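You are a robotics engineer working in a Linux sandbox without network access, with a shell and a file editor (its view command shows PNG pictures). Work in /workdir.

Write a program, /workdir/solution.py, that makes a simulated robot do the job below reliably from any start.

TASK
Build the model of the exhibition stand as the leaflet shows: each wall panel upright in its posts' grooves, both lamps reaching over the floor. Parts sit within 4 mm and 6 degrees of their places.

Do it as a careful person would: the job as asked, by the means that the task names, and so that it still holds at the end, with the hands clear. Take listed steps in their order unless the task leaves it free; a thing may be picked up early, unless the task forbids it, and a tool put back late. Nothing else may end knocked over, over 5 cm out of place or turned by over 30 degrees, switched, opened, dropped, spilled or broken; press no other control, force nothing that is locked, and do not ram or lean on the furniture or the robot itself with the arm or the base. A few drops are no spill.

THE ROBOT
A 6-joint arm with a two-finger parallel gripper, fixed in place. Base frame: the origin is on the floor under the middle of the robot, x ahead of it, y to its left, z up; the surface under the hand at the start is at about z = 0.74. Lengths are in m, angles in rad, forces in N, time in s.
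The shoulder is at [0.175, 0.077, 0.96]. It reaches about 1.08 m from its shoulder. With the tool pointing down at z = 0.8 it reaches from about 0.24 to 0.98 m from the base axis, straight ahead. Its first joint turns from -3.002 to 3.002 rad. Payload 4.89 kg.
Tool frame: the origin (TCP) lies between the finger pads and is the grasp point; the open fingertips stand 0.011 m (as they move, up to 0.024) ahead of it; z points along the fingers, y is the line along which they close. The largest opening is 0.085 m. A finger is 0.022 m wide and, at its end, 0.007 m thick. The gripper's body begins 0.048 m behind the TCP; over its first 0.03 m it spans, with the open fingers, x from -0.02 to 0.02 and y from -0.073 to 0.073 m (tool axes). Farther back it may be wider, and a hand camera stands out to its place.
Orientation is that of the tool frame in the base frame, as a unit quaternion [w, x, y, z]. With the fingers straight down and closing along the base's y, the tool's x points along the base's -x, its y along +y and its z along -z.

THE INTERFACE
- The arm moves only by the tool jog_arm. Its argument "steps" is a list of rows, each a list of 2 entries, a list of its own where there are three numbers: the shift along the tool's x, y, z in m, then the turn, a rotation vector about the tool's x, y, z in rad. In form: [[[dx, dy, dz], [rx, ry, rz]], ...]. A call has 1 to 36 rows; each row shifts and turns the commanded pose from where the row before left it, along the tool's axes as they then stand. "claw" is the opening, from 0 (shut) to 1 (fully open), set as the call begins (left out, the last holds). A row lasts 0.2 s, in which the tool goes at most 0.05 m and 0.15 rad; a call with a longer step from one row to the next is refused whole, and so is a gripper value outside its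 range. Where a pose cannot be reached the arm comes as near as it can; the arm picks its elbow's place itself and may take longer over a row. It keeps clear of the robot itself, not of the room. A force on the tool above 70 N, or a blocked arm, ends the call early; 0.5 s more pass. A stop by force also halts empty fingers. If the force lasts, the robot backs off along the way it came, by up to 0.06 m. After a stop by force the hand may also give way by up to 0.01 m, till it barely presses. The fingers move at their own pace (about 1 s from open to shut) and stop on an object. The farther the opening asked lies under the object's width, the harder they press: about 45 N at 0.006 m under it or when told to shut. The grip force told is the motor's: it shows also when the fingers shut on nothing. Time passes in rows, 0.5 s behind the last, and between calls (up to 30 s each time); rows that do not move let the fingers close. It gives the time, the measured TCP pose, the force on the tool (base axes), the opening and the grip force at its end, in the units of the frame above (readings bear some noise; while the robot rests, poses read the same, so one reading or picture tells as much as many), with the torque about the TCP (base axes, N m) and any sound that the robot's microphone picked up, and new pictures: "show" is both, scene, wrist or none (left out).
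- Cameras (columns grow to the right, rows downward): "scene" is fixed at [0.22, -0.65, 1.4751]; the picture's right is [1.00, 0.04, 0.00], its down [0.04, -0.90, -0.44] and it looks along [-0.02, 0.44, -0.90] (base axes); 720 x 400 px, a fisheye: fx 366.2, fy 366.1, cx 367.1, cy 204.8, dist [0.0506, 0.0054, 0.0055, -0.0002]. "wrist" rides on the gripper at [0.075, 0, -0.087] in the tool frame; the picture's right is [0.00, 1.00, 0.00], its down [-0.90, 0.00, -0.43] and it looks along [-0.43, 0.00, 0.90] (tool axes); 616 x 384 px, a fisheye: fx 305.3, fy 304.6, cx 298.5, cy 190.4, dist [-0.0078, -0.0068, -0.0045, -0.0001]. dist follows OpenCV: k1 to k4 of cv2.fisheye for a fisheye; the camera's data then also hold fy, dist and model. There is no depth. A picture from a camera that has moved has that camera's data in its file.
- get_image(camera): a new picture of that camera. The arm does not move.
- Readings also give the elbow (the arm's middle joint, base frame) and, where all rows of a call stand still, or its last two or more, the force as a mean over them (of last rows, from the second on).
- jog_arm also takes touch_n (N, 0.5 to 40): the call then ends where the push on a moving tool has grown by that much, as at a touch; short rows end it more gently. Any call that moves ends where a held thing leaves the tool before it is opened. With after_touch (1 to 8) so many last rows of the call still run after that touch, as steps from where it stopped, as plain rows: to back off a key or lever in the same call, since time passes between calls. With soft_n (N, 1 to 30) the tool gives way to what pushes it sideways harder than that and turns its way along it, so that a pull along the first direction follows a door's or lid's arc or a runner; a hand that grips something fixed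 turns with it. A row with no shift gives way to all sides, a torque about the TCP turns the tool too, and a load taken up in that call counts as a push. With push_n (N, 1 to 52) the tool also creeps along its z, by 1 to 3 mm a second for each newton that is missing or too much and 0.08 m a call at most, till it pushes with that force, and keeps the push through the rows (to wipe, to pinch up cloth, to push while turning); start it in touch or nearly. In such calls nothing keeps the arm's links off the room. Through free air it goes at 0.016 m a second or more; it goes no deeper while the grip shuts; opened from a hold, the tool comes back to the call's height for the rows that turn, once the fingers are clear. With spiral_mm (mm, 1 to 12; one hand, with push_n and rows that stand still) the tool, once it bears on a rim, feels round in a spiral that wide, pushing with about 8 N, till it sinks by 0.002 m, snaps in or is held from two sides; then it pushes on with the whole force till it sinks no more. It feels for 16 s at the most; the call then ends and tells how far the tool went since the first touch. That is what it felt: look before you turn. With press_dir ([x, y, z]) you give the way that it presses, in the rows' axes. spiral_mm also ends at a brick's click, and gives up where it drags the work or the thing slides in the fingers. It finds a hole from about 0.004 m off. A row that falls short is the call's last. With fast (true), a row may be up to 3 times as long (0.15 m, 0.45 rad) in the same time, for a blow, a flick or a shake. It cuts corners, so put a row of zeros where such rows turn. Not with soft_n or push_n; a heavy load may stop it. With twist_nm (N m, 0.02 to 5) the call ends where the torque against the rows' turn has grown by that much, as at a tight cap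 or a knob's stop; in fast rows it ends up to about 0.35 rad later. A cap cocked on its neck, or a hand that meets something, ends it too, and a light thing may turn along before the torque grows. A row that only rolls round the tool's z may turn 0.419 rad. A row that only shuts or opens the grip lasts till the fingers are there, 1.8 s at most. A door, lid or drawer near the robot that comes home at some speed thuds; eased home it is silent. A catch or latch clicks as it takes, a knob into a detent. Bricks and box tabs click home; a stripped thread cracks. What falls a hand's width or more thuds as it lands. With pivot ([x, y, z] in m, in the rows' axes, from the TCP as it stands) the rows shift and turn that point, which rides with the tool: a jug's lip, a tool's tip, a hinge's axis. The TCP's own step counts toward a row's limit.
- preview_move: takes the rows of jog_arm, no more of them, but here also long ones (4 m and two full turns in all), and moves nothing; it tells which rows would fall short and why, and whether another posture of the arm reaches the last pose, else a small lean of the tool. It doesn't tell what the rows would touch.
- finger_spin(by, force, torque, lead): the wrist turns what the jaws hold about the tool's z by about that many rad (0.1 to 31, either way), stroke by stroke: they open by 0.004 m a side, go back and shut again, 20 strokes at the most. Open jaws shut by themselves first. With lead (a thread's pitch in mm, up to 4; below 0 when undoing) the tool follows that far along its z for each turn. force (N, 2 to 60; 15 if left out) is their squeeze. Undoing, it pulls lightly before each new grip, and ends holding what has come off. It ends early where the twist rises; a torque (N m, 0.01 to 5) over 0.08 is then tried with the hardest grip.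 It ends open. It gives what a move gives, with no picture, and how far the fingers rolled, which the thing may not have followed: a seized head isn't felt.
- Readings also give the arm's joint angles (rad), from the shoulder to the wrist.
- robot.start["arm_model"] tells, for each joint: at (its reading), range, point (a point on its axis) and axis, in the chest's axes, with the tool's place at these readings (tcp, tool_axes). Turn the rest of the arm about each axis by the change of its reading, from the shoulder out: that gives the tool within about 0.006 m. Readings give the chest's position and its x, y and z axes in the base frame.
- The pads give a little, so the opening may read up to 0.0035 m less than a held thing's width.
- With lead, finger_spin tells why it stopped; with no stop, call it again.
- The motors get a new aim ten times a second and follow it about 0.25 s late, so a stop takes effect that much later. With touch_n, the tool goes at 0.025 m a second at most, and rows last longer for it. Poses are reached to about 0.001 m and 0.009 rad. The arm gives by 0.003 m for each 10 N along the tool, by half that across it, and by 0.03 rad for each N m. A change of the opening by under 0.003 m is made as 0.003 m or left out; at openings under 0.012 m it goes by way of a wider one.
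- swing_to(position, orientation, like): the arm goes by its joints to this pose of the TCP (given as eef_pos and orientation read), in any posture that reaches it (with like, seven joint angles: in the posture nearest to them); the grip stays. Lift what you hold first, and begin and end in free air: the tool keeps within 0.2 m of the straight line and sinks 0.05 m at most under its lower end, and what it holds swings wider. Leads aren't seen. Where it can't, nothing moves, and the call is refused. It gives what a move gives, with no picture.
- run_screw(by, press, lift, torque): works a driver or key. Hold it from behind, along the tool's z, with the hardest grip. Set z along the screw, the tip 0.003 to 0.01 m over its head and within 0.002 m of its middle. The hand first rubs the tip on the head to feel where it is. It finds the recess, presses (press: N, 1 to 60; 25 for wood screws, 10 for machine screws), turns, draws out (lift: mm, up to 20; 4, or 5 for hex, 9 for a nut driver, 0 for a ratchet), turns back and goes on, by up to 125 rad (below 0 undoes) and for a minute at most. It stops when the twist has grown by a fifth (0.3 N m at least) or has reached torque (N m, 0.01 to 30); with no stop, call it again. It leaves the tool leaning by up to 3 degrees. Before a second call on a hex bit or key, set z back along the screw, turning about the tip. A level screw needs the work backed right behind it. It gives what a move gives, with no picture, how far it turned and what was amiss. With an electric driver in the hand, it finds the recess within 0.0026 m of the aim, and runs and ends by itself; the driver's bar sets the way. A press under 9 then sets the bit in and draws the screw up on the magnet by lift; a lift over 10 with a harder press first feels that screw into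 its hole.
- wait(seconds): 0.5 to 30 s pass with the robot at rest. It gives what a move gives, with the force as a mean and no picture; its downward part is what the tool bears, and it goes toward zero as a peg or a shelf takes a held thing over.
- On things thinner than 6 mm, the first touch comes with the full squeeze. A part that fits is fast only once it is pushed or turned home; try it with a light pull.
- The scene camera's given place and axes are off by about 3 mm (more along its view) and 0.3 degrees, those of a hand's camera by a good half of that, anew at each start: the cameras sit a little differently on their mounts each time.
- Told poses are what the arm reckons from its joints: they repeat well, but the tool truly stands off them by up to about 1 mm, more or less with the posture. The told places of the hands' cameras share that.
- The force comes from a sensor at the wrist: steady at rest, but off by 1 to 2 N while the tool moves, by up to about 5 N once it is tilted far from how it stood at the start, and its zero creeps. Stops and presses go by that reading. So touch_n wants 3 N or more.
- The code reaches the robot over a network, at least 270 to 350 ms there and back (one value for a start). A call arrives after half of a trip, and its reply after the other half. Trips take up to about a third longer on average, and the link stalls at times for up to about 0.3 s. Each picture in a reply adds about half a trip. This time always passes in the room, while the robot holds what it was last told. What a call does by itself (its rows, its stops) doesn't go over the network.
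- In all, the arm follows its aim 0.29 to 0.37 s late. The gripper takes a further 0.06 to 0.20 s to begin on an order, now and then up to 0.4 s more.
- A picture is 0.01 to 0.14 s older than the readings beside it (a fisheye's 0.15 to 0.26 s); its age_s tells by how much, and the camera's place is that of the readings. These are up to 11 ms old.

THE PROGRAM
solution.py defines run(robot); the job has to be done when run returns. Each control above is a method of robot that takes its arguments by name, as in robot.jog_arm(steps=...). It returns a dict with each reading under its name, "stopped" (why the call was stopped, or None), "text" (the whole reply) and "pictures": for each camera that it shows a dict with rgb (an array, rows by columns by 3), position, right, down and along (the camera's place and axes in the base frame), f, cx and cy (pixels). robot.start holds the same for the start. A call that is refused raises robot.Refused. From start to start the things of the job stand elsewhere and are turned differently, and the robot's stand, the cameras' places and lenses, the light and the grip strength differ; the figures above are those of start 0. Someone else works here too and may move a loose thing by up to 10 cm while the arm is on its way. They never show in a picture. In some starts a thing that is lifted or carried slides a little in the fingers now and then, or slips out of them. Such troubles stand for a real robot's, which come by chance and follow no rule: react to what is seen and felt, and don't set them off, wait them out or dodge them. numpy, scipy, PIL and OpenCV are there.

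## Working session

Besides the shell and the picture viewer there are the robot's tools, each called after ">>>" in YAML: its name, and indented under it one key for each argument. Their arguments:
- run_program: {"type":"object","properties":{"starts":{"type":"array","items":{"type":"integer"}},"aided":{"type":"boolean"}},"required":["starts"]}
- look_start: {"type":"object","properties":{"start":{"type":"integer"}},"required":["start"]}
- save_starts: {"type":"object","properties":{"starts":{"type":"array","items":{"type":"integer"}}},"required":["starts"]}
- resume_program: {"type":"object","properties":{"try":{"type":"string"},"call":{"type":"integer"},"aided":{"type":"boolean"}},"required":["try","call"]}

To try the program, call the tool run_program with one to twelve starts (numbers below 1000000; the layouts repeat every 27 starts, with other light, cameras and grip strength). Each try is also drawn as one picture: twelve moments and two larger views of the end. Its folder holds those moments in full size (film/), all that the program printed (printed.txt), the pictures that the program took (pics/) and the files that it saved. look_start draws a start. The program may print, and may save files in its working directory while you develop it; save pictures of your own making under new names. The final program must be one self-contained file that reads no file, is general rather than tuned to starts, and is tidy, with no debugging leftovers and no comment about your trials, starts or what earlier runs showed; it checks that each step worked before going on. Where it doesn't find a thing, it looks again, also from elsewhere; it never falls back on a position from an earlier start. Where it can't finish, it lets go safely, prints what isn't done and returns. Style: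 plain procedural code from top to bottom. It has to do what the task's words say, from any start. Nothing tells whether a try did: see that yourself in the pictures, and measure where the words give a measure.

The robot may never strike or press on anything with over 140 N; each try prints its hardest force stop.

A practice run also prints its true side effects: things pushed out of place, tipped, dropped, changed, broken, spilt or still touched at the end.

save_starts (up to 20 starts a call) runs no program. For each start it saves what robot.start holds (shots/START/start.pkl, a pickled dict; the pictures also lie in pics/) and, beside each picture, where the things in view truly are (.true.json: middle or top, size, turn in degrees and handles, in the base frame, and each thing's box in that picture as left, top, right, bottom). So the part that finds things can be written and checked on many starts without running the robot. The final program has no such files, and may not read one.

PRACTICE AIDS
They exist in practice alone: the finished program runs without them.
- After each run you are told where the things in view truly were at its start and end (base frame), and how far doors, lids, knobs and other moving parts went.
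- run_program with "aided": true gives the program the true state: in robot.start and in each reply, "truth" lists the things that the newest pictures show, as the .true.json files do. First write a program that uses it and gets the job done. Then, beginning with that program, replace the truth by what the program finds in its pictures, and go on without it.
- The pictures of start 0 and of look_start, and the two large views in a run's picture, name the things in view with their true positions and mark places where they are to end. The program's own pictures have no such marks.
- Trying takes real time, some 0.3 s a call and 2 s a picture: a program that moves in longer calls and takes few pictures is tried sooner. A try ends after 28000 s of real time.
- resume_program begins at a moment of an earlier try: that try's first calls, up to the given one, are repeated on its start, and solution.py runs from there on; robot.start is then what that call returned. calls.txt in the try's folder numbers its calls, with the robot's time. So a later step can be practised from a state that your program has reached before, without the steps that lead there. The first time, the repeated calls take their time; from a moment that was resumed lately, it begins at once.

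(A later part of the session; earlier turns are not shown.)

```bash
cd /workdir/dev; wc -l src/*; cat src/10_geometry* src/20_parts*
```

```text
  155 src/10_geometry.py
  151 src/20_parts.py
   37 src/30_camera.py
   97 src/40_fit.py
  166 src/45_search.py
   28 src/47_calibrate.py
  144 src/50_arm.py
  103 src/60_moves.py
   63 src/65_world.py
  108 src/70_routes.py
  244 src/75_survey.py
  123 src/80_grasps.py
  312 src/85_handle.py
  155 src/87_ahead.py
   75 src/90_run.py
 1961 total
"""Builds the model of the exhibition stand in the order of its leaflet.

Every part is found in pictures of the wrist camera by fitting its shape to the
edges and colours there.  Grasps and ways are planned on a model of the arm.
A held part is measured again over its place, felt into it, let go only once it
is seated, and then looked at.  Lengths are in metres unless a name says mm.
"""
import copy
import functools
import itertools
from dataclasses import dataclass
from types import SimpleNamespace

import cv2
import numpy as np
from scipy.ndimage import binary_fill_holes
from scipy.spatial import ConvexHull
from scipy.spatial.transform import Rotation

MM = 0.001
DEG = np.pi / 180
X, Y, Z = np.eye(3)


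# ---------------------------------------------------------------- poses

def unit(v):
    return np.asarray(v, float) / np.linalg.norm(v, axis=-1, keepdims=True)


def pose(place=(0, 0, 0), axes=np.eye(3)):
    T = np.eye(4)
    T[:3, :3], T[:3, 3] = axes, place
    return T


def turn(vector):
    return pose(axes=cv2.Rodrigues(np.array(vector, float))[0])


def turn_vector(T):
    return Rotation.from_matrix(T[:3, :3]).as_rotvec()


def inverse(T):
    return pose(-T[:3, :3].T @ T[:3, 3], T[:3, :3].T)


def carry(T, points):
    return np.asarray(points) @ T[:3, :3].T + T[:3, 3]


def moved(T, shift):
    return pose(shift) @ T


def turned_about(point, vector):
    return pose(point) @ turn(vector) @ pose(-np.asarray(point, float))


def flat_pose(x, y, z, yaw):
    return pose((x, y, z)) @ turn(Z * yaw)


def yaw_of(T):
    return np.arctan2(T[1, 0], T[0, 0])


def between(A, B, share):
    axes = A[:3, :3] @ turn(share * turn_vector(inverse(A) @ B))[:3, :3]
    return pose(A[:3, 3] + share * (B[:3, 3] - A[:3, 3]), axes)


def apart(A, B):
    """Distance and angle between two poses."""
    return np.linalg.norm(A[:3, 3] - B[:3, 3]), np.linalg.norm(turn_vector(inverse(A) @ B))


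# ---------------------------------------------------------------- shapes

def solid(corners_mm, colour):
    """A convex solid: its corners, the planes of its faces and its edges."""
    corners = np.array(corners_mm, float) * MM
    hull = ConvexHull(corners)
    planes, face = np.unique(hull.equations.round(6) + 0.0, axis=0, return_inverse=True)
    edges = []
    for a, (triangle, others) in enumerate(zip(hull.simplices, hull.neighbors)):
        for k, b in enumerate(others):
            if face[a] < face[b]:
                edges.append((*np.delete(triangle, k), face[a], face[b]))
    return {"corners": corners, "planes": planes, "edges": edges, "colour": colour,
            "triangles": list(zip(hull.simplices, face))}


def box(xs, ys, zs, colour=None):
    return solid(list(itertools.product(xs, ys, zs)), colour)


def block(width, depth, zs, colour=None, at=(0, 0)):
    return box((at[0] - width / 2, at[0] + width / 2), (at[1] - depth / 2, at[1] + depth / 2), zs, colour)


def ring(diameter, z, at=(0, 0), count=20):
    angles = np.arange(count) * 2 * np.pi / count
    return [(at[0] + diameter / 2 * np.cos(a), at[1] + diameter / 2 * np.sin(a), z) for a in angles]


def disc(diameter, zs, colour, at=(0, 0)):
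    return solid(ring(diameter, zs[0], at) + ring(diameter, zs[1], at), colour)


def shape(solids, spacing=2.0 * MM, least=2, hints=()):
    """Solids with points along their edges and on their faces, to compare with pictures.
    Hints are further groups of solids that show in slanted views, by their tops or by their sides."""
    edge_rows, face_rows, colours = [], [], []
    chance = np.random.default_rng(0)
    for body in solids:
        corners, planes = body["corners"], body["planes"]
        for i, j, a, b in body["edges"]:
            length = np.linalg.norm(corners[j] - corners[i])
            count = int(np.clip(length / spacing, least, 14 + length / (6 * spacing))) if length > 0.3 * MM else 0
            for share in (np.arange(count) + 1) / (count + 1):
                edge_rows.append([corners[i] + share * (corners[j] - corners[i]),
                                  (corners[j] - corners[i]) / length, planes[a, :3], planes[b, :3]])
        for triangle, face in body["triangles"]:
            a, b, c = corners[triangle]
            area = np.linalg.norm(np.cross(b - a, c - a)) / 2
            for mix in chance.dirichlet((1, 1, 1), chance.poisson(area / (1.5 * spacing) ** 2)):
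                face_rows.append([mix @ corners[triangle], planes[face, :3]])
                colours.append(body["colour"])
    edges, faces = np.array(edge_rows), np.array(face_rows)
    bare = ~inside(solids, faces[:, 0] + 0.01 * MM * faces[:, 1]) & np.not_equal(colours, None)
    order = chance.permutation(np.flatnonzero(bare))
    corners = np.vstack([body["corners"] for body in solids])
    return {"solids": solids, "edges": edges, "faces": faces[order], "colours": np.array(colours)[order],
            "low": corners.min(0), "high": corners.max(0), "corners": corners, "hints": [(solids, True), *hints]}


def inside(solids, points):
    return np.any([(points @ body["planes"][:, :3].T + body["planes"][:, 3] < 0).all(1) for body in solids], axis=0)


def distances_to(solids, eye, directions, skin=0.1 * MM):
    """How far each ray from the eye goes until it meets one of the solids."""
    nearest = np.full(len(directions), np.inf)
    for body in solids:
        offset = body["corners"].mean(0) - eye
        radius = np.linalg.norm(body["corners"] - eye - offset, axis=1).max()
        aimed = np.flatnonzero((directions @ offset) ** 2 > offset @ offset - radius ** 2)
        height = body["planes"] @ np.r_[eye, 1] + skin
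        slope = directions[aimed] @ body["planes"][:, :3].T + 1e-12
        enter = np.where(slope < 0, -height / slope, 0).max(1)
        leave = np.where(slope > 0, -height / slope, np.inf).min(1)
        nearest[aimed] = np.minimum(nearest[aimed], np.where((enter < leave) & (leave > 0), enter, np.inf))
    return nearest


# ---------------------------------------------------------------- the kit
# Shapes are in mm, with the origin in the middle of the underside.

POST_HOLES = [(-138, 92), (-46, 92), (46, 92), (138, 92), (-138, -92), (138, -92)]
POST_RACK_HOLES = [(x, y) for y in (-50, 0, 50) for x in (-25, 25)]
PANEL_RACK_SLOTS = [-90, -30, 30, 90]
FLOOR_TOP = 28


def floor_solids():
    skin = (FLOOR_TOP - 0.04, FLOOR_TOP)
    mark = (FLOOR_TOP, FLOOR_TOP + 0.04)
    pockets = [block(22.6, 22.6, mark, "board", (-90, 35)), block(28.6, 28.6, mark, "board", (85, 35)),
               disc(28.4, mark, "board", (-45, -35)), block(60.6, 25.6, mark, "board", (70, -45))]
    holes = [block(16, 16, mark, "hole", at) for at in POST_HOLES]
    return [block(320, 230, (0, skin[0])), block(320, 230, skin, "slate")] + pockets + holes


def post_solids():
    levels = ((0, 7.4, 2.5), (4, 7.7, 2.2), (150, 7.7, 2.2), (154, 7.4, 2.5))
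    bars = [solid([(sx * x, sy * y, z) for z, outer, inner in levels
                   for x in (inner, outer) for y in (inner, outer)], "metal")
            for sx in (-1, 1) for sy in (-1, 1)]
    return bars + [block(7.2, 7.2, (0, 154), "metal")]


def post_rack_solids(filled):
    posts = [block(15.4, 15.4, (30, 158), "metal", at) for at in POST_RACK_HOLES if filled]
    return [block(90, 140, (0, 30), "board")] + posts


def panel_shape(width, colour):
    return shape([block(width, 3, (0, 120), colour)], least=6)


def panel_rack_solids():
    slots = [block(84, 4, (22, 22.04), None, (0, y)) for y in PANEL_RACK_SLOTS]
    return [block(200, 220, (0, 22), "board")] + slots


def racked_panel_hints():
    return [([block(83, 9, (22, 100), colour, (0, y)) for y in PANEL_RACK_SLOTS], False)
            for colour in ("jade", "orange", "purple")]


def table_solids():
    return [disc(28.2, (0, 7.3), "white"), disc(7.7, (7.3, 50), "white"), disc(34, (50, 58), "cork")]


def lamp_solids():
    return [block(22.3, 22.3, (0, 22), "black"),
            box((-1.5, 1.5), (-32, -11.15), (18.5, 21), "metal"),
            solid(ring(11.8, 8.5, (0, -35), 12) + ring(6.8, 20.5, (0, -35), 12), "black")]


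def beam_solids():
    caps = [block(22.3, 22.3, (0, 22), "teal", (x, 0)) for x in (-138, 138)]
    return caps + [block(253.7, 9.8, (0, 22), "teal")]


def leaflet_solids():
    sheet = [(x, y + back, z) for x in (-210.5, 210.5) for y, z in ((0, 4), (150, 265)) for back in (0, 1)]
    return [solid(sheet, "paper"), box((-210, 210), (1, 191), (0, 3.5))]


SHAPES = {
    "floor": shape(floor_solids(), 4 * MM),
    "leaflet": shape(leaflet_solids(), 6 * MM),
    "post rack": shape(post_rack_solids(False), 4 * MM),
    "filled post rack": shape(post_rack_solids(True), 4 * MM),
    "panel rack": shape(panel_rack_solids(), 4 * MM, hints=racked_panel_hints()),
    "table": shape(table_solids(), hints=[(table_solids()[:1], True)]),
    "tower": shape([block(27.6, 27.6, (0, 70.5), "yellow"), block(27.6, 27.6, (70.5, 76), "black")]),
    "plinth": shape([block(21.7, 21.7, (0, 48), "white"), disc(20, (48, 51), "black")]),
    "counter": shape([block(59.6, 24.4, (0, 50), "green"), block(64.4, 28.2, (50, 53), "white")]),
    "post": shape(post_solids()),
    "teal panel": panel_shape(83, "jade"),
    "white panel": panel_shape(83, "white"),
    "orange panel": panel_shape(83, "orange"),
    "purple panel": panel_shape(175, "purple"),
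    "lamp": shape(lamp_solids(), 1.5 * MM),
    "beam": shape(beam_solids()),
}


def handling(widths, grips, depth, turns, end=0):
    return SimpleNamespace(widths=widths, grips=grips, depth=depth * MM, turns=turns, end=end * MM)


# A part's widths across its y and its x, where the jaws can take it so; its grips, each as the x and z
# of the point to hold and how far the fingertips pass it; how deep it goes in; in how many turns it fits;
# and for a long part, how far along its x the camera has to stand to see its end.
PANEL_GRIPS = [(0, 104, 22), (0, 86, 22), (-15, 90, 22), (15, 90, 22)]
PARTS = {
    "table": handling((34, 34), [(0, 54, 18), (0, 54, 9)], 6, 12),
    "tower": handling((27.6, 27.6), [(0, 64, 20), (0, 68, 8), (0, 55, 5)], 6, 4),
    "plinth": handling((21.7, 21.7), [(0, 38, 18), (0, 42, 8), (0, 33, 2)], 6, 4),
    "counter": handling((28.2, 64.4), [(0, 51, 16), (0, 51, 9), (0, 47, 4)], 6, 2),
    "post": handling((15.4, 15.4), [(0, 142, 21), (0, 130, 21), (0, 116, 21), (0, 103, 14), (0, 90, 9), (0, 90, 0)], 22, 4),
    "teal panel": handling((3, None), PANEL_GRIPS, 132, 2, 50),
    "white panel": handling((3, None), PANEL_GRIPS, 132, 2, 50),
    "orange panel": handling((3, None), PANEL_GRIPS, 132, 2, 50),
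    "purple panel": handling((3, None), [(x, z, 22) for z in (104, 88) for x in (-35, 35, 0, -62, 62)], 132, 2, 96),
    "lamp": handling((22.3, 22.3), [(0, 14, 9), (0, 17, 7), (0, 11, 2), (-12.5, 12, 4), (12.5, 12, 4)], 11, 1),
    "beam": handling((9.8, None), [(x, z, 9) for z in (13, 17) for x in (-60, 60, 0)], 11, 2, 127),
}


def middle_of(form):
    return (form["low"] + form["high"]) / 2


def rests_of(kind):
    """The ways in which a part can rest on a level: upright, on one of its sides, or upside down if that shows."""
    corners, rests = SHAPES[kind]["corners"], [np.eye(4)]
    planes = ConvexHull(corners).equations
    middle = np.r_[0, 0, corners[:, 2].max() / 2]
    for way in (Y, X, -X)[:{1: 3, 2: 2}.get(PARTS[kind].turns, 1)] + (Z,) * int(np.ptp(corners) < 0.12):
        down = planes[np.argmin(planes[:, :3] @ way / (planes @ np.r_[middle, 1])), :3]
        T = turn(unit(np.cross(Z, down) + 1e-6 * X) * np.arccos(-down[2])) @ pose(-middle)
        rests.append(moved(T, -Z * carry(T, corners)[:, 2].min()))
    return rests


def leans_of(kind):
    """The ways in which a part can lie with one end on an edge as high as the floor."""
    leans = []
    for rest in rests_of(kind):
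        spans = np.ptp(carry(rest, SHAPES[kind]["corners"]), axis=0)
        if spans[:2].max() > max(0.07, spans[2]):
            slope = (Y, X)[spans[:2].argmax()] * np.arcsin(FLOOR_TOP * MM / spans[:2].max())
            leans += [moved(turn(way * slope) @ rest, Z * FLOOR_TOP * MM / 2) for way in (1, -1)]
    return leans


def seat(x, y, z, yaw=0):
    return flat_pose(x * MM, y * MM, z * MM, yaw * DEG)


# The leaflet's steps, with the parts' seats in the floor's frame.
STEPS = [
    [("table", seat(-45, -35, 22)), ("tower", seat(85, 35, 22)),
     ("plinth", seat(-90, 35, 22)), ("counter", seat(70, -45, 22))],
    [("post", seat(x, y, 6)) for x, y in POST_HOLES],
    [("teal panel", seat(-92, 92, 28)), ("white panel", seat(0, 92, 28)), ("orange panel", seat(92, 92, 28))],
    [("purple panel", seat(-138, 0, 28, 90))],
    [("lamp", seat(-46, 92, 149)), ("lamp", seat(46, 92, 149))],
    [("beam", seat(0, -92, 149))],
]
```

```bash
cd /workdir/dev; cat src/30_camera* src/40_fit* src/45_search*
```

```text
# ---------------------------------------------------------------- the camera

def camera_pose(picture):
    axes = np.array([picture["right"], picture["down"], picture["along"]]).T
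    return pose(picture["position"], Rotation.from_matrix(axes).as_matrix())


def to_pixels(view, local):
    """Fisheye projection of points given in the camera's axes."""
    off_axis = np.hypot(local[..., 0], local[..., 1]) + 1e-12
    angle = np.minimum(np.arctan2(off_axis, local[..., 2]), 1.45)
    bent = angle * np.polyval(view["lens"], angle * angle)
    return view["centre"] + view["focal"] * local[..., :2] * (bent / off_axis)[..., None]


def project(view, points):
    return to_pixels(view, carry(inverse(view["eye"]), points))


def rays(view, pixels):
    flat = (np.asarray(pixels, float) - view["centre"]) / view["focal"]
    bent = np.linalg.norm(flat, axis=-1) + 1e-12
    angle = bent
    for _ in range(6):
        angle = bent / np.polyval(view["lens"], np.minimum(angle, 1.45) ** 2)
    local = np.concatenate([flat * (np.sin(angle) / bent)[..., None], np.cos(angle)[..., None]], axis=-1)
    return local @ view["eye"][:3, :3].T


def sample(image, pixels, how=cv2.INTER_LINEAR):
    """The image's values at an array of pixels; zero outside the image."""
    flat = np.reshape(pixels, (-1, 2)).astype(np.float32)
    padded = np.resize(flat, (len(flat) // 512 + 1, 512, 2))
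    values = cv2.remap(image, padded, None, how).reshape(-1, *image.shape[2:])
    return values[:len(flat)].reshape(*np.shape(pixels)[:-1], *image.shape[2:])


# ---------------------------------------------------------------- fitting shapes to edges

def slopes(view):
    """The picture's colour gradients along its columns and rows."""
    if "slopes" not in view:
        smooth = cv2.GaussianBlur(view["rgb"].astype(np.float32), (0, 0), 0.55)
        view["slopes"] = [cv2.Sobel(smooth, -1, dx, 1 - dx, scale=1 / 8) for dx in (1, 0)]
    return view["slopes"]


def in_picture(view, pixels, border=6):
    size = np.array(view["rgb"].shape[1::-1])
    off_axis = np.linalg.norm((pixels - view["centre"]) / view["focal"], axis=-1)
    return ((pixels > border) & (pixels < size - 1 - border)).all(-1) & (off_axis < 0.98)


def first_hits(view, directions, others):
    """Distances along rays from the camera to the fingers or to other things, given as (solids, pose)."""
    nearest = np.full(len(directions), np.inf)
    for solids, T in [(finger_solids(view["opening"]), view["tool"]), *others]:
        eye = carry(inverse(T), view["eye"][:3, 3])
        nearest = np.minimum(nearest, distances_to(solids, eye, directions @ T[:3, :3]))
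    return nearest


def visible_edges(view, form, T, others):
    """The rows of the shape's edges that this view should show."""
    edges = form["edges"]
    sight = carry(inverse(T), view["eye"][:3, 3]) - edges[:, 0]
    facing = np.einsum("nk,njk->nj", unit(sight), edges[:, 2:]) > 0
    rounded = (edges[:, 2] * edges[:, 3]).sum(1) > 0.8
    across = np.abs((unit(sight) * edges[:, 1]).sum(1)) < 0.985
    edges = edges[np.where(rounded, facing[:, 0] ^ facing[:, 1], facing.any(1)) & across]
    edges = edges[in_picture(view, project(view, carry(T, edges[:, 0])))]
    sight = carry(T, edges[:, 0]) - view["eye"][:3, 3]
    hits = first_hits(view, unit(sight), [(form["solids"], T), *others])
    return edges[hits > np.linalg.norm(sight, axis=1)]


def edge_offsets(view, edges, T, reach):
    """For edge points: their places, how many pixels a shift moves them across the edge,
    how many pixels off the picture's edge lies, and how strong that is."""
    points, tangents = carry(T, edges[:, 0]), edges[:, 1] @ T[:3, :3].T
    outward = unit(np.cross(points - view["eye"][:3, 3], tangents))
    pixels, ahead, aside = project(view, np.array([points, points + 1e-5 * tangents, points + 1e-5 * outward]))
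    normals = unit(ahead - pixels)[:, ::-1] * (1, -1)
    leverage = outward * (((aside - pixels) * normals).sum(1) / 1e-5)[:, None]
    steps = np.arange(-reach - 0.5, reach + 0.6, 0.5)
    probes = pixels[:, None] + steps[:, None] * normals[:, None]
    slope = sum(sample(image, probes, cv2.INTER_CUBIC) * normals[:, None, k, None]
                for k, image in enumerate(slopes(view)))
    strength = np.linalg.norm(slope, axis=2)
    before, here, after = strength[:, :-2], strength[:, 1:-1], strength[:, 2:]
    merit = np.where((here >= before) & (here > after), np.sqrt(here), 0) * np.exp(-(steps[1:-1] / reach) ** 2)
    best = np.arange(len(edges)), merit.argmax(1)
    bend = np.minimum(before[best] - 2 * here[best] + after[best], -1e-6)
    offsets = steps[1:-1][best[1]] + np.clip(0.25 * (before[best] - after[best]) / bend, -0.25, 0.25)
    return points, leverage, offsets, np.where(merit[best] > 0, here[best], 0)


def twist_rows(points, leverage, frame):
    """How the offsets change with a small shift and turn in this frame."""
    return np.c_[leverage @ frame[:3, :3], np.cross(points - frame[:3, 3], leverage) @ frame[:3, :3]]


def twisted(frame, twist):
    return frame @ pose(twist[:3]) @ turn(twist[3:]) @ inverse(frame)


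def robust_step(rows, offsets, strength, spread, so_far, reach):
    """A least squares step that heeds the prior spread and disregards stray edges."""
    trust = np.clip((strength - 2) / 6, 0, 1) / 0.6 ** 2
    step = np.zeros(len(spread))
    for scale in np.geomspace(reach / 2, max(reach / 6, 0.35), 6):
        weights = trust / (1 + ((offsets - rows @ step) / scale) ** 2) ** 1.5
        normal = rows.T @ (rows * weights[:, None]) + np.diag(spread ** -2.0)
        step = np.linalg.solve(normal, rows.T @ (weights * offsets) - so_far / spread ** 2)
    return step, np.linalg.inv(normal)


def fit(views, form, T, spread, others=(), frame=None, reaches=(4, 2.5, 1.5)):
    """Moves a shape onto its edges in the views.  The spread tells how far it may shift (mm) and turn
    (degrees) in the frame.  Gives the pose, the share of its edges that agree, and their number."""
    frame = pose(T[:3, 3]) if frame is None else frame
    spread = np.multiply(spread, [MM] * 3 + [DEG] * 3) + 1e-6
    twist, first = np.zeros(6), T
    for reach in reaches:
        found = [edge_offsets(view, visible_edges(view, form, T, others), T, reach) for view in views]
        points, leverage, offsets, strength = map(np.concatenate, zip(*found))
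        rows = twist_rows(points, leverage, moved(frame, frame[:3, :3] @ twist[:3]))
        step, _ = robust_step(rows, offsets, strength, spread, twist, reach)
        twist += step
        T = twisted(frame, twist) @ first
    agree = (np.abs(offsets - rows @ step) < 0.7) & (strength > 4)
    return T, agree.sum() / (len(agree) + 5), agree.sum()


# ---------------------------------------------------------------- searching by colour

# How each material looks from above, and how much darker it is on a side.
PALETTE = {"slate": (117, 125, 132), "board": (152, 129, 95), "black": (82, 84, 83), "metal": (232, 232, 225),
           "white": (240, 241, 238), "cork": (200, 170, 129), "yellow": (225, 192, 66), "green": (76, 130, 121),
           "teal": (82, 157, 151), "jade": (78, 146, 138), "orange": (215, 130, 68), "purple": (125, 98, 165),
           "paper": (165, 165, 155), "hole": (52, 46, 38)}
SHADE = np.array([0.6, 0.565, 0.49])
BENCH = (193, 179, 144)
GOOD = 0.5
UPRIGHT = (8, 8, 1, 0.1, 0.1, 20)


def tones(rgb):
    """Brightness and two hues, as logarithms."""
    red, green, blue = np.moveaxis(np.log(np.asarray(rgb, np.float32) + 15), -1, 0)
    return np.stack([(red + green + blue) / 3, red - green, blue - green], axis=-1)


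def bench_gain(rgb):
    """The gains that give the bench, which is the largest bright area, its usual colour.
    A colour that is cut off at full brightness goes by blue."""
    pixels = rgb.reshape(-1, 3).astype(float)
    low, high = np.percentile(pixels.sum(1), (75, 95))
    colour = np.median(pixels[(pixels.sum(1) >= low) & (pixels.sum(1) <= high)] + 1e-6, axis=0)
    return np.where(colour > 250, (BENCH / colour).min(), BENCH / colour)


def slate_gain(views, floor):
    """The gains that give the floor's top its usual colour."""
    points = carry(floor, SHAPES["floor"]["faces"][SHAPES["floor"]["colours"] == "slate", 0])
    shown = [(view["rgb"], project(view, points)[in_picture(view, project(view, points))]) for view in views]
    return PALETTE["slate"] / np.median(np.vstack([sample(rgb, pixels) for rgb, pixels in shown if len(pixels)]), axis=0)


def likeness(view, colour, from_above):
    """A picture of how well each pixel matches a material, from 0 to 1."""
    if "tones" not in view:
        view["tones"] = tones(cv2.GaussianBlur(view["rgb"], (0, 0), 0.6) * view["gain"])
    wanted = tones(np.minimum(np.multiply(PALETTE[colour], 1 if from_above else SHADE), 255 * view["gain"]))
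    leeway = 0.04 + 0.2 * np.abs(wanted - tones(BENCH))
    leeway[0] = 0.2 if from_above and colour != "metal" else 0.33
    return np.exp(-0.5 * (((view["tones"] - wanted) / leeway) ** 2).sum(-1)).astype(np.float32)


def colour_match(views, form, T, others):
    """How well the visible faces have their colours, each material counting alike.  Metal mirrors on its sides."""
    faces, colours = form["faces"][:400], form["colours"][:400]
    points, normals = carry(T, faces[:, 0]), faces[:, 1] @ T[:3, :3].T
    kinds = np.char.add(colours.astype(str), np.where(normals[:, 2] > 0.4, " top", " side"))
    scores = {kind: [] for kind in kinds}
    for view in views:
        sight, pixels = points - view["eye"][:3, 3], project(view, points)
        shown = in_picture(view, pixels) & ((unit(sight) * normals).sum(1) < -0.25)
        shown &= first_hits(view, unit(sight), [(form["solids"], T), *others]) > np.linalg.norm(sight, axis=1)
        patch = {"rgb": sample(view["rgb"], pixels)[None], "gain": view["gain"]}
        patch["tones"] = tones(patch["rgb"] * view["gain"])
        for kind in set(kinds[shown]) - {"metal side"}:
            match = likeness(patch, kind.split()[0], kind.endswith("top"))[0]
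            scores[kind] += match[shown & (kinds == kind)].tolist()
    weights = np.sqrt([len(values) for values in scores.values()])
    return weights @ [np.mean(values or 0) for values in scores.values()] / (weights.sum() + 1)


def depth_map(view, others):
    """Distances to the fingers and to known things, for every second pixel."""
    rows, columns = view["rgb"].shape[:2]
    pixels = np.stack(np.meshgrid(np.arange(0, columns, 2), np.arange(0, rows, 2)), axis=-1)
    depth = first_hits(view, rays(view, pixels).reshape(-1, 3), others).reshape(pixels.shape[:2])
    depth[~in_picture(view, pixels)] = 0
    return cv2.erode(np.minimum(depth, 9).astype(np.float32), np.ones((2, 2)))


def colour_layer(views, depths, grid, colour, from_above):
    """How well the views agree that a material lies at each point of a grid."""
    total, count = 0, 0.6
    for view, depth in zip(views, depths):
        pixels = project(view, grid)
        distance = np.linalg.norm(grid - view["eye"][:3, 3], axis=-1)
        weight = (sample(depth, pixels / 2, cv2.INTER_NEAREST) > distance - 4 * MM) * np.minimum(0.45 / distance, 1.5)
        total, count = total + weight * sample(likeness(view, colour, from_above), pixels), count + weight
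    return (total / count).astype(np.float32)


def square_grid(centre, cell, cells):
    ticks = np.arange(-cells, cells + 1) * cell
    return np.stack(np.meshgrid(centre[0] + ticks, centre[1] + ticks, centre[2]), axis=-1)[:, :, 0]


def stencils(solids, rest, cell, cells):
    """Solids from straight above: for each material and height, a filter that answers to its outline."""
    eye = carry(inverse(rest), Z * 100)
    directions = unit(carry(inverse(rest), square_grid((0, 0, 0), cell / 2, 2 * cells).reshape(-1, 3)) - eye)
    heights = np.array([100 - distances_to([body], eye, directions, 0) for body in solids])
    colours = np.array([body["colour"] or "" for body in solids])[heights.argmax(0)]
    heights = heights.max(0)
    levels = np.round((heights.max() - heights) / max(heights.max() / 6, 4 * MM))
    covered = (heights > -1) & (colours != "")
    for colour, level in sorted(set(zip(colours[covered], levels[covered]))):
        mask = covered & (colours == colour) & (levels == level)
        whole, part = (cv2.pyrDown(m.reshape(4 * cells + 1, -1).astype(np.float32))
                       for m in (covered & (colours == colour) & (np.abs(levels - level) < 1.5), mask))
        outline = (whole - 0.85 * cv2.GaussianBlur(whole, (0, 0), 2.5)) * np.clip(
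            cv2.GaussianBlur(part, (0, 0), 2.5) / (cv2.GaussianBlur(whole, (0, 0), 2.5) + 1e-4), 0, 1)
        yield colour, heights[mask].mean(), outline / (outline[outline > 0].sum() + 1) ** 0.6


def likely_poses(views, depths, form, rest, centre, radius, count):
    """Places and turns, within a square round the centre, where the shape's upper faces match the views."""
    corners = carry(rest, form["corners"])
    cell = np.clip(np.ptp(corners, axis=0)[:2].min() / 9, 2.5 * MM, 6 * MM)
    reach = np.linalg.norm(corners[:, :2], axis=1).max()
    rim, inner = int(reach / cell) + 6, int(radius / cell)
    layers = [(colour_layer(views, depths, square_grid(centre + Z * height, cell, inner + rim), colour, top), stencil)
              for solids, top in form["hints"] for colour, height, stencil in stencils(solids, rest, cell, rim)]
    best, best_yaw = np.full((2, 2 * inner + 1, 2 * inner + 1), -9, np.float32)
    for yaw in np.linspace(0, 360, int(3 * reach / cell) + 8, endpoint=False):
        spin = cv2.getRotationMatrix2D((rim, rim), -yaw, 1)
        score = sum(cv2.matchTemplate(layer, cv2.warpAffine(stencil, spin, stencil.shape), cv2.TM_CCORR)
                    for layer, stencil in layers)
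        best_yaw[score > best] = yaw * DEG
        best = np.maximum(best, score)
    rows, columns = np.nonzero((best == cv2.dilate(best, np.ones((7, 7)))) & (best > 0.25 * best.max()))
    order = np.argsort(-best[rows, columns])[:count]
    return [flat_pose(centre[0] + (x - inner) * cell, centre[1] + (y - inner) * cell, centre[2], best_yaw[y, x]) @ rest
            for y, x in zip(rows[order], columns[order])]


def overlaps(form, T, others):
    middles = [body["corners"].mean(0) for body in form["solids"]]
    return any(inside(solids, carry(inverse(U) @ T, middles)).any() for solids, U in others)


def judge(views, form, T, spread, others):
    """Fits a shape and rates the outcome by its edges and colours.  Its room must not be taken already."""
    T, agreement, _ = fit(views, form, T, spread, others, pose(carry(T, middle_of(form))), (6, 4, 2.5, 1.5))
    return 0 if overlaps(form, T, others) else agreement * np.sqrt(colour_match(views, form, T, others)), T


def best_of(rated):
    return max(rated, key=lambda pair: pair[0], default=(0, None))


def search(views, form, rest, centre, radius, others, quarters):
    """The rating and the pose of the best match for a shape that rests on the level of the centre.
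    Guesses are tried in their quarter turns till one is good; a weak best is fitted again from all round it."""
    def best_turned(T, shift=(0, 0, 0)):
        middle = carry(T, middle_of(form))
        return best_of(judge(views, form, moved(turned_about(middle, Z * k * np.pi / 2) @ T, shift), spread, others)
                       for k in quarters)

    spread = UPRIGHT if np.allclose(rest, np.eye(4)) else (8, 8, 4, 4, 4, 20)
    depths = [depth_map(view, others) for view in views]
    guesses = [T for T in likely_poses(views, depths, form, rest, centre, radius, 40) if not overlaps(form, T, others)]
    guesses[2:] = sorted(guesses[2:], key=lambda T: -colour_match(views, form, T, others))
    best = best_of(map(best_turned, guesses[:2]))
    for guess in guesses[2:2 + 24 // len(quarters)]:
        if best[0] < GOOD:
            best = best_of([best, best_turned(guess)])
    step = np.clip(np.linalg.norm(form["high"] - form["low"]) / 25, 3 * MM, 10 * MM)
    for way in (X, -X, Y, -Y, X + Y, -X - Y, X - Y, Y - X):
        if 0 < best[0] < GOOD:
            best = best_of([best, best_turned(best[1], step * way)])
    return best
```

```bash
cd /workdir/dev; cat src/47* src/50* src/60* src/65*
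```

```text
# ---------------------------------------------------------------- the camera's true place on the hand

def calibrate(views, floor):
    """Fits the floor, the camera's mount and a small error of each tool pose to views of the floor.
    Sets the views' eyes right, and gives the floor's pose and the mount's correction."""
    spread = np.r_[[10 * MM] * 2, 2 * MM, [0.001] * 2, 0.05, [2.5 * MM] * 2, 4 * MM, [0.006] * 3,
                   np.tile([0.6 * MM] * 3 + [0.0008] * 3, len(views))]
    twists = np.zeros((2 + len(views), 6))
    first, eyes = floor, [view["eye"] for view in views]
    for reach in (8, 5, 3, 2, 1.5, 1.5):
        found = []
        for k, view in enumerate(views):
            edges = visible_edges(view, SHAPES["floor"], floor, [])
            points, leverage, offsets, strength = edge_offsets(view, edges, floor, reach)
            rows = np.zeros((len(edges), *twists.shape))
            rows[:, 0] = twist_rows(points, leverage, pose(floor[:3, 3]))
            rows[:, 1] = -twist_rows(points, leverage, view["eye"])
            rows[:, 2 + k] = -twist_rows(points, leverage, view["tool"])
            found.append((rows.reshape(-1, twists.size), offsets, strength))
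        step, _ = robust_step(*map(np.concatenate, zip(*found)), spread, twists.ravel(), reach)
        twists += step.reshape(-1, 6)
        floor = twisted(pose(first[:3, 3]), twists[0]) @ first
        correction = twisted(np.eye(4), twists[1])
        for view, eye, twist in zip(views, eyes, twists[2:]):
            view["eye"] = twisted(view["tool"], twist) @ eye @ correction
    return floor, correction


# ---------------------------------------------------------------- the arm's geometry

FULL_OPENING = 0.085


def arm_sizes(start):
    model = start["arm_model"]
    points = np.array(model["point"])[[0, 1, 3, 4, 5, 6]]
    across = np.array(model["axis"][1])
    flat = points - np.outer((points - points[0]) @ across, across)
    return {"foot": points[0] + np.round(start["chest position"], 3),
            "upper": np.linalg.norm(flat[2] - flat[1]), "fore": np.linalg.norm(flat[3] - flat[2]),
            "side": (points[4] - points[0]) @ across, "wrist": np.linalg.norm(flat[5] - flat[4] + (
                np.array(model["tool_axes"][2]) * ((flat[4] - flat[5]) @ model["tool_axes"][2]))),
            "hand": (np.array(model["tcp"]) - points[4]) @ model["tool_axes"][2],
            "range": np.array(model["range"])[[0, 1, 3, 4, 5, 6]]}


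def turns(axis, angles):
    return Rotation.from_rotvec(np.outer(angles, axis)).as_matrix()


def joints_for(arm, tools):
    """Joint angles (elbow up) for tool poses, and how much reach is left; below 0 there is none."""
    tools = np.reshape(tools, (-1, 4, 4))
    wrist = tools[:, :3, 3] - arm["hand"] * tools[:, :3, 2] - arm["foot"]
    radius = np.maximum(np.hypot(wrist[:, 0], wrist[:, 1]), arm["side"] + MM)
    swing = np.arctan2(wrist[:, 1], wrist[:, 0]) - np.arcsin(arm["side"] / radius)
    axes = turns(Z, -swing) @ tools[:, :3, :3]
    lean = np.arcsin(np.clip(-axes[:, 1, 2], -1, 1))
    pitch = np.arctan2(-axes[:, 0, 2], -axes[:, 2, 2])
    rest = turns(X, lean) @ turns(Y, -pitch) @ axes
    roll = np.arctan2(rest[:, 1, 0], -rest[:, 0, 0])
    out = np.sqrt(radius ** 2 - arm["side"] ** 2) - arm["wrist"] * np.cos(pitch)
    up = wrist[:, 2] + arm["wrist"] * np.sin(pitch)
    span, upper, fore = np.hypot(out, up), arm["upper"], arm["fore"]
    elbow = np.arccos(np.clip((span ** 2 - upper ** 2 - fore ** 2) / (2 * upper * fore), -1, 1))
    shoulder = np.arctan2(out, up) - np.arctan2(fore * np.sin(elbow), upper + fore * np.cos(elbow))
    joints = np.c_[swing, shoulder, elbow, shoulder + elbow - pitch, lean + np.pi / 2, roll]
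    inside = ((joints > arm["range"][:, 0] + 0.04) & (joints < arm["range"][:, 1] - 0.04)).all(1)
    usable = inside & (np.abs(lean) < 68 * DEG) & (elbow < 2.6)
    return joints, np.where(usable, upper + fore - span - 3 * MM, -1.0)


def arm_frames(arm, joints):
    """Poses of the upper arm, the forearm, the wrist and the tool at these joint angles."""
    joints = np.reshape(joints, (-1, 6))
    frames = np.tile(np.eye(4), (4, len(joints), 1, 1))
    plane = turns(Z, joints[:, 0])
    pitches = np.cumsum(joints[:, 1:4] * (1, 1, -1), axis=1)
    for k in range(3):
        frames[k, :, :3, :3] = plane @ turns(Y, pitches[:, k])
    frames[3, :, :3, :3] = (frames[2, :, :3, :3] @ turns(X, np.pi / 2 - joints[:, 4])
                            @ np.diag([-1.0, 1.0, -1.0]) @ turns(Z, joints[:, 5]))
    frames[0, :, :3, 3] = arm["foot"]
    frames[1, :, :3, 3] = frames[0, :, :3, 3] + arm["upper"] * frames[0, :, :3, 2]
    frames[2, :, :3, 3] = frames[1, :, :3, 3] + arm["fore"] * frames[1, :, :3, 2]
    frames[3, :, :3, 3] = (frames[2, :, :3, 3] + frames[2, :, :3, :3] @ (arm["wrist"], arm["side"], 0)
                           + arm["hand"] * frames[3, :, :3, 2])
    return frames


def bounds(low, high, T=np.eye(4)):
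    """A box as its middle's pose and its half sizes."""
    low, high = np.asarray(low, float), np.asarray(high, float)
    return T @ pose((low + high) / 2), (high - low) / 2


def fingertip_ahead(opening):
    """The fingers swing forward as they shut."""
    link = 0.05715
    return 0.011 + 0.93 * (np.sqrt(link ** 2 - (opening / 2 - 0.0049) ** 2) - 0.043)


def finger_limits(opening):
    """Boxes round the pads, the fingers and their links, in the tool frame."""
    half, tip = opening / 2, fingertip_ahead(opening)
    limits = []
    for side in (-1, 1):
        for x, inner, outer, back, front in ((0.011, 0, 0.008, 0.040, 0), (0.0115, 0.002, 0.016, 0.050, 0.013),
                                             (0.0195, 0.003, 0.034, 0.075, 0.036)):
            ys = sorted((side * (half + inner), side * (half + outer)))
            limits.append(((-x, ys[0], tip - back), (x, ys[1], tip - front)))
    return limits


@functools.lru_cache(maxsize=None)
def finger_solids(opening):
    """What of the hand hides things from its camera."""
    limits = finger_limits(opening) + [((-0.02, -0.075, -0.1), (0.02, 0.075, -0.056))]
    return [box(*np.transpose([low, high]) / MM + (-0.5, 0.5)) for low, high in limits]


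def body_boxes(opening):
    """The gripper's body, the camera, the housing opposite to it and the knuckles, in the tool frame."""
    return [bounds((-0.040, -0.045, -0.300), (0.040, 0.045, -0.075)),
            bounds((0.035, -0.023, -0.130), (0.100, 0.023, -0.078)),
            bounds((-0.058, -0.022, -0.120), (-0.035, 0.022, -0.081)),
            bounds((-0.020, -0.066 - opening / 10, -0.100), (0.020, 0.066 + opening / 10, -0.048))]


def hand_boxes(opening):
    return body_boxes(opening) + [bounds(low, high) for low, high in finger_limits(opening)]


LINK_BOXES = [(0, bounds((-0.055, 0.075, -0.06), (0.055, 0.20, 0.485))),
              (1, bounds((-0.045, -0.04, -0.06), (0.045, 0.055, 0.392))),
              (2, bounds((-0.04, -0.06, -0.04), (0.04, 0.175, 0.04))),
              (2, bounds((-0.06, 0.094, -0.04), (0.14, 0.174, 0.04)))]


def gaps(frames, halves, obstacles):
    """For each of many boxes, a lower bound of its distance from the obstacles, up to 0.05 m."""
    nearest = np.full(len(frames), 0.05)
    others = np.array([T for T, _ in obstacles])
    other_halves = np.array([half for _, half in obstacles])
    local = np.einsum("mji,nmj->nmi", others[:, :3, :3], frames[:, None, :3, 3] - others[None, :, :3, 3])
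    rough = np.linalg.norm(np.maximum(np.abs(local) - other_halves, 0), axis=2)
    n, m = np.nonzero(rough - np.linalg.norm(halves, axis=1)[:, None] < 0.05)
    A, B = frames[n, :3, :3].transpose(0, 2, 1), others[m, :3, :3].transpose(0, 2, 1)
    crossed = np.cross(A[:, :, None], B[:, None, :]).reshape(-1, 9, 3)
    lengths = np.linalg.norm(crossed, axis=2, keepdims=True)
    axes = np.concatenate([A, B, np.where(lengths > 1e-3, crossed / (lengths + 1e-12), A[:, :1])], axis=1)
    spread = (np.abs(axes @ A.transpose(0, 2, 1)) @ halves[n, :, None]
              + np.abs(axes @ B.transpose(0, 2, 1)) @ other_halves[m, :, None])
    offset = np.abs(axes @ (frames[n, :3, 3] - others[m, :3, 3])[:, :, None])
    np.minimum.at(nearest, n, (offset - spread).max(axis=(1, 2)))
    return nearest


def clearance(arm, joints, tool_boxes, obstacles):
    """The room left between the obstacles and the arm with its tool's boxes, at each set of joint angles."""
    frames = arm_frames(arm, joints)
    boxes = LINK_BOXES + [(3, b) for b in tool_boxes]
    placed = np.concatenate([frames[link] @ T for link, (T, _) in boxes])
    halves = np.repeat([half for _, (_, half) in boxes], frames.shape[1], axis=0)
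    return gaps(placed, halves, obstacles).reshape(len(boxes), -1).min(0)


def upright_tool(place, heading, tilt=0.0):
    """Fingers down, with the camera looking along the heading; a tilt turns the fingers that way too."""
    return flat_pose(*place, heading) @ turn(Y * (np.pi - tilt))


# ---------------------------------------------------------------- moving

class Trouble(Exception):
    """A step that did not work out."""


def take_reply(job, reply):
    job.reply = reply
    w, x, y, z = reply["orientation"]
    job.tool = pose(reply["eef_pos"], Rotation.from_quat([x, y, z, w]).as_matrix())
    job.width = reply["grip_width"]


def has_hold(job):
    return job.width > job.grasp.width / 2


def jog(job, poses, **options):
    """Runs through the poses, one row each, and keeps track of where the arm is aimed."""
    for first in range(0, len(poses), 36):
        stations = [job.aim] + list(poses[first:first + 36])
        steps = [inverse(A) @ B for A, B in zip(stations, stations[1:])]
        rows = [[step[:3, 3].round(7).tolist(), turn_vector(step).round(7).tolist()] for step in steps]
        now = {key: value for key, value in options.items() if key != "show" or first + 36 >= len(poses)}
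        take_reply(job, job.robot.jog_arm(steps=rows, **now))
        job.aim = stations[-1]
        distance, angle = apart(job.tool, job.aim)
        arrived = not job.reply["stopped"] and distance < 8 * MM and angle < 0.06
        if not arrived:
            fine = [between(A, B, share) for A, B in zip(stations, stations[1:]) for share in np.linspace(0, 1, 26)]
            job.aim = min(fine, key=lambda T: np.dot(apart(T, job.tool), (1, 0.05)))
        if job.held and not has_hold(job):
            raise Trouble(f"the {job.held.kind} slipped out of the fingers")
        if not arrived:
            return False
    return True


def settle_aim(job):
    """In free air the arm stands within a millimetre and half a degree of its aim."""
    shift = job.tool[:3, 3] - job.aim[:3, 3]
    twist = turn_vector(job.tool @ inverse(job.aim))
    job.aim = pose(job.aim[:3, 3] + shift - np.clip(shift, -0.9 * MM, 0.9 * MM),
                   turn(twist - np.clip(twist, -0.007, 0.007))[:3, :3] @ job.aim[:3, :3])


def line(A, B, step=0.04):
    distance, angle = apart(A, B)
    count = int(max(distance / step, angle / (3.3 * step))) + 1
    return [between(A, B, (k + 1) / count) for k in range(count)]


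def arc(arm, A, B, step=0.04):
    """Poses from A to B, evenly in the joints."""
    ends = joints_for(arm, [A, B])[0]
    count = 1
    while True:
        poses = arm_frames(arm, np.linspace(*ends, count + 1))[3]
        sizes = np.array([apart(P, Q) for P, Q in zip(poses, poses[1:])]) / (step, 3.3 * step)
        if sizes.max() <= 1.1:
            return list(poses[1:-1]) + [B]
        count = int(count * sizes.max()) + 1


def glide(job, poses, **options):
    """A move through free air, which has to arrive."""
    arrived = jog(job, poses, **options)
    settle_aim(job)
    if not arrived:
        raise Trouble("the arm did not arrive: " + (job.reply["stopped"] or "it fell short"))


def snap(job, poses=(), **options):
    """Takes a picture with the wrist camera, after a move if one is given."""
    last = poses[-1] if len(poses) else job.aim
    glide(job, list(poses) + [last] * 4, show="wrist", **options)
    picture = job.reply["pictures"]["wrist"]
    return {"rgb": picture["rgb"], "tool": job.tool, "eye": job.tool @ job.mount, "opening": job.width,
            "focal": np.array([picture["f"], picture["fy"]]), "centre": np.array([picture["cx"], picture["cy"]]),
            "lens": np.r_[picture["dist"][::-1], 1.0], "gain": job.gain}


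def polar(job, radius, bearing, z):
    return np.r_[job.arm["foot"][:2] + radius * np.array([np.cos(bearing), np.sin(bearing)]), z]


def bearing_of(job, point):
    """The distance and the direction of a point from the arm's first axis."""
    x, y = point[:2] - job.arm["foot"][:2]
    return np.hypot(x, y), np.arctan2(y, x)


def begin(robot):
    job = SimpleNamespace(robot=robot, arm=arm_sizes(robot.start), gain=np.ones(3), level=0.74, things=[],
                          held=None, floor=None, bench=None, floor_drawn=False, bad_grasps=[],
                          chance=np.random.default_rng(0))
    take_reply(job, robot.start)
    job.tool[:3, :3] = Rotation.from_matrix(np.transpose(robot.start["arm_model"]["tool_axes"])).as_matrix()
    job.aim = job.tool
    job.mount = inverse(job.tool) @ camera_pose(robot.start["pictures"]["wrist"])
    return job


# ---------------------------------------------------------------- what stands where

@dataclass(eq=False)
class Thing:
    kind: str
    pose: np.ndarray
    seat: np.ndarray = None
    doubtful: bool = False


def outline_boxes(kind, T):
    """Boxes round a thing of this kind and pose."""
    form = SHAPES[kind]
    if kind == "leaflet":
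        _, depth, height = np.ptp(form["solids"][0]["corners"], axis=0)
        slanted = T @ turn(X * np.arctan2(height, depth))
        return [bounds((-0.215, 0, -0.05), (0.215, np.hypot(depth, height) + 0.01, 0.006), slanted)]
    if kind in ("lamp", "beam"):
        return [bounds(body["corners"].min(0), body["corners"].max(0), T) for body in form["solids"]]
    return [bounds(form["low"], form["high"], T)]


def scenery(job, *without):
    """The things that can hide something from the camera."""
    return [(SHAPES[thing.kind]["solids"], job.tool @ job.hold if thing is job.held else thing.pose)
            for thing in job.things if thing not in without]


def obstacles_but(job, *without):
    bench = bounds((-3, -3, job.level - 0.5), (3, 3, job.level))
    return [bench] + [b for thing in job.things if thing not in without for b in outline_boxes(thing.kind, thing.pose)]


def laden_boxes(opening, kind=None, hold=None):
    return hand_boxes(opening) + (outline_boxes(kind, hold) if kind else [])


def settle_parts(job):
    """What is built on the floor goes with it."""
    for thing in job.things:
        if thing.seat is not None:
            thing.pose = job.floor.pose @ thing.seat


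def set_floor(job, T):
    job.floor.pose = flat_pose(T[0, 3], T[1, 3], job.level, yaw_of(T))
    settle_parts(job)


def spare(job, kind):
    return [thing for thing in job.things if thing.kind == kind and thing.seat is None]


def open_tasks(job):
    """The empty seats in the leaflet's order.  Within one of its steps the far ones come first."""
    def nearness(task):
        return -bearing_of(job, (job.floor.pose @ task[1])[:3, 3])[0] if job.floor else 0

    taken = [thing.seat[:3, 3] for thing in job.things if thing.seat is not None]
    return [(kind, place) for step in STEPS for kind, place in sorted(step, key=nearness)
            if not any(np.allclose(place[:3, 3], spot) for spot in taken)]
```

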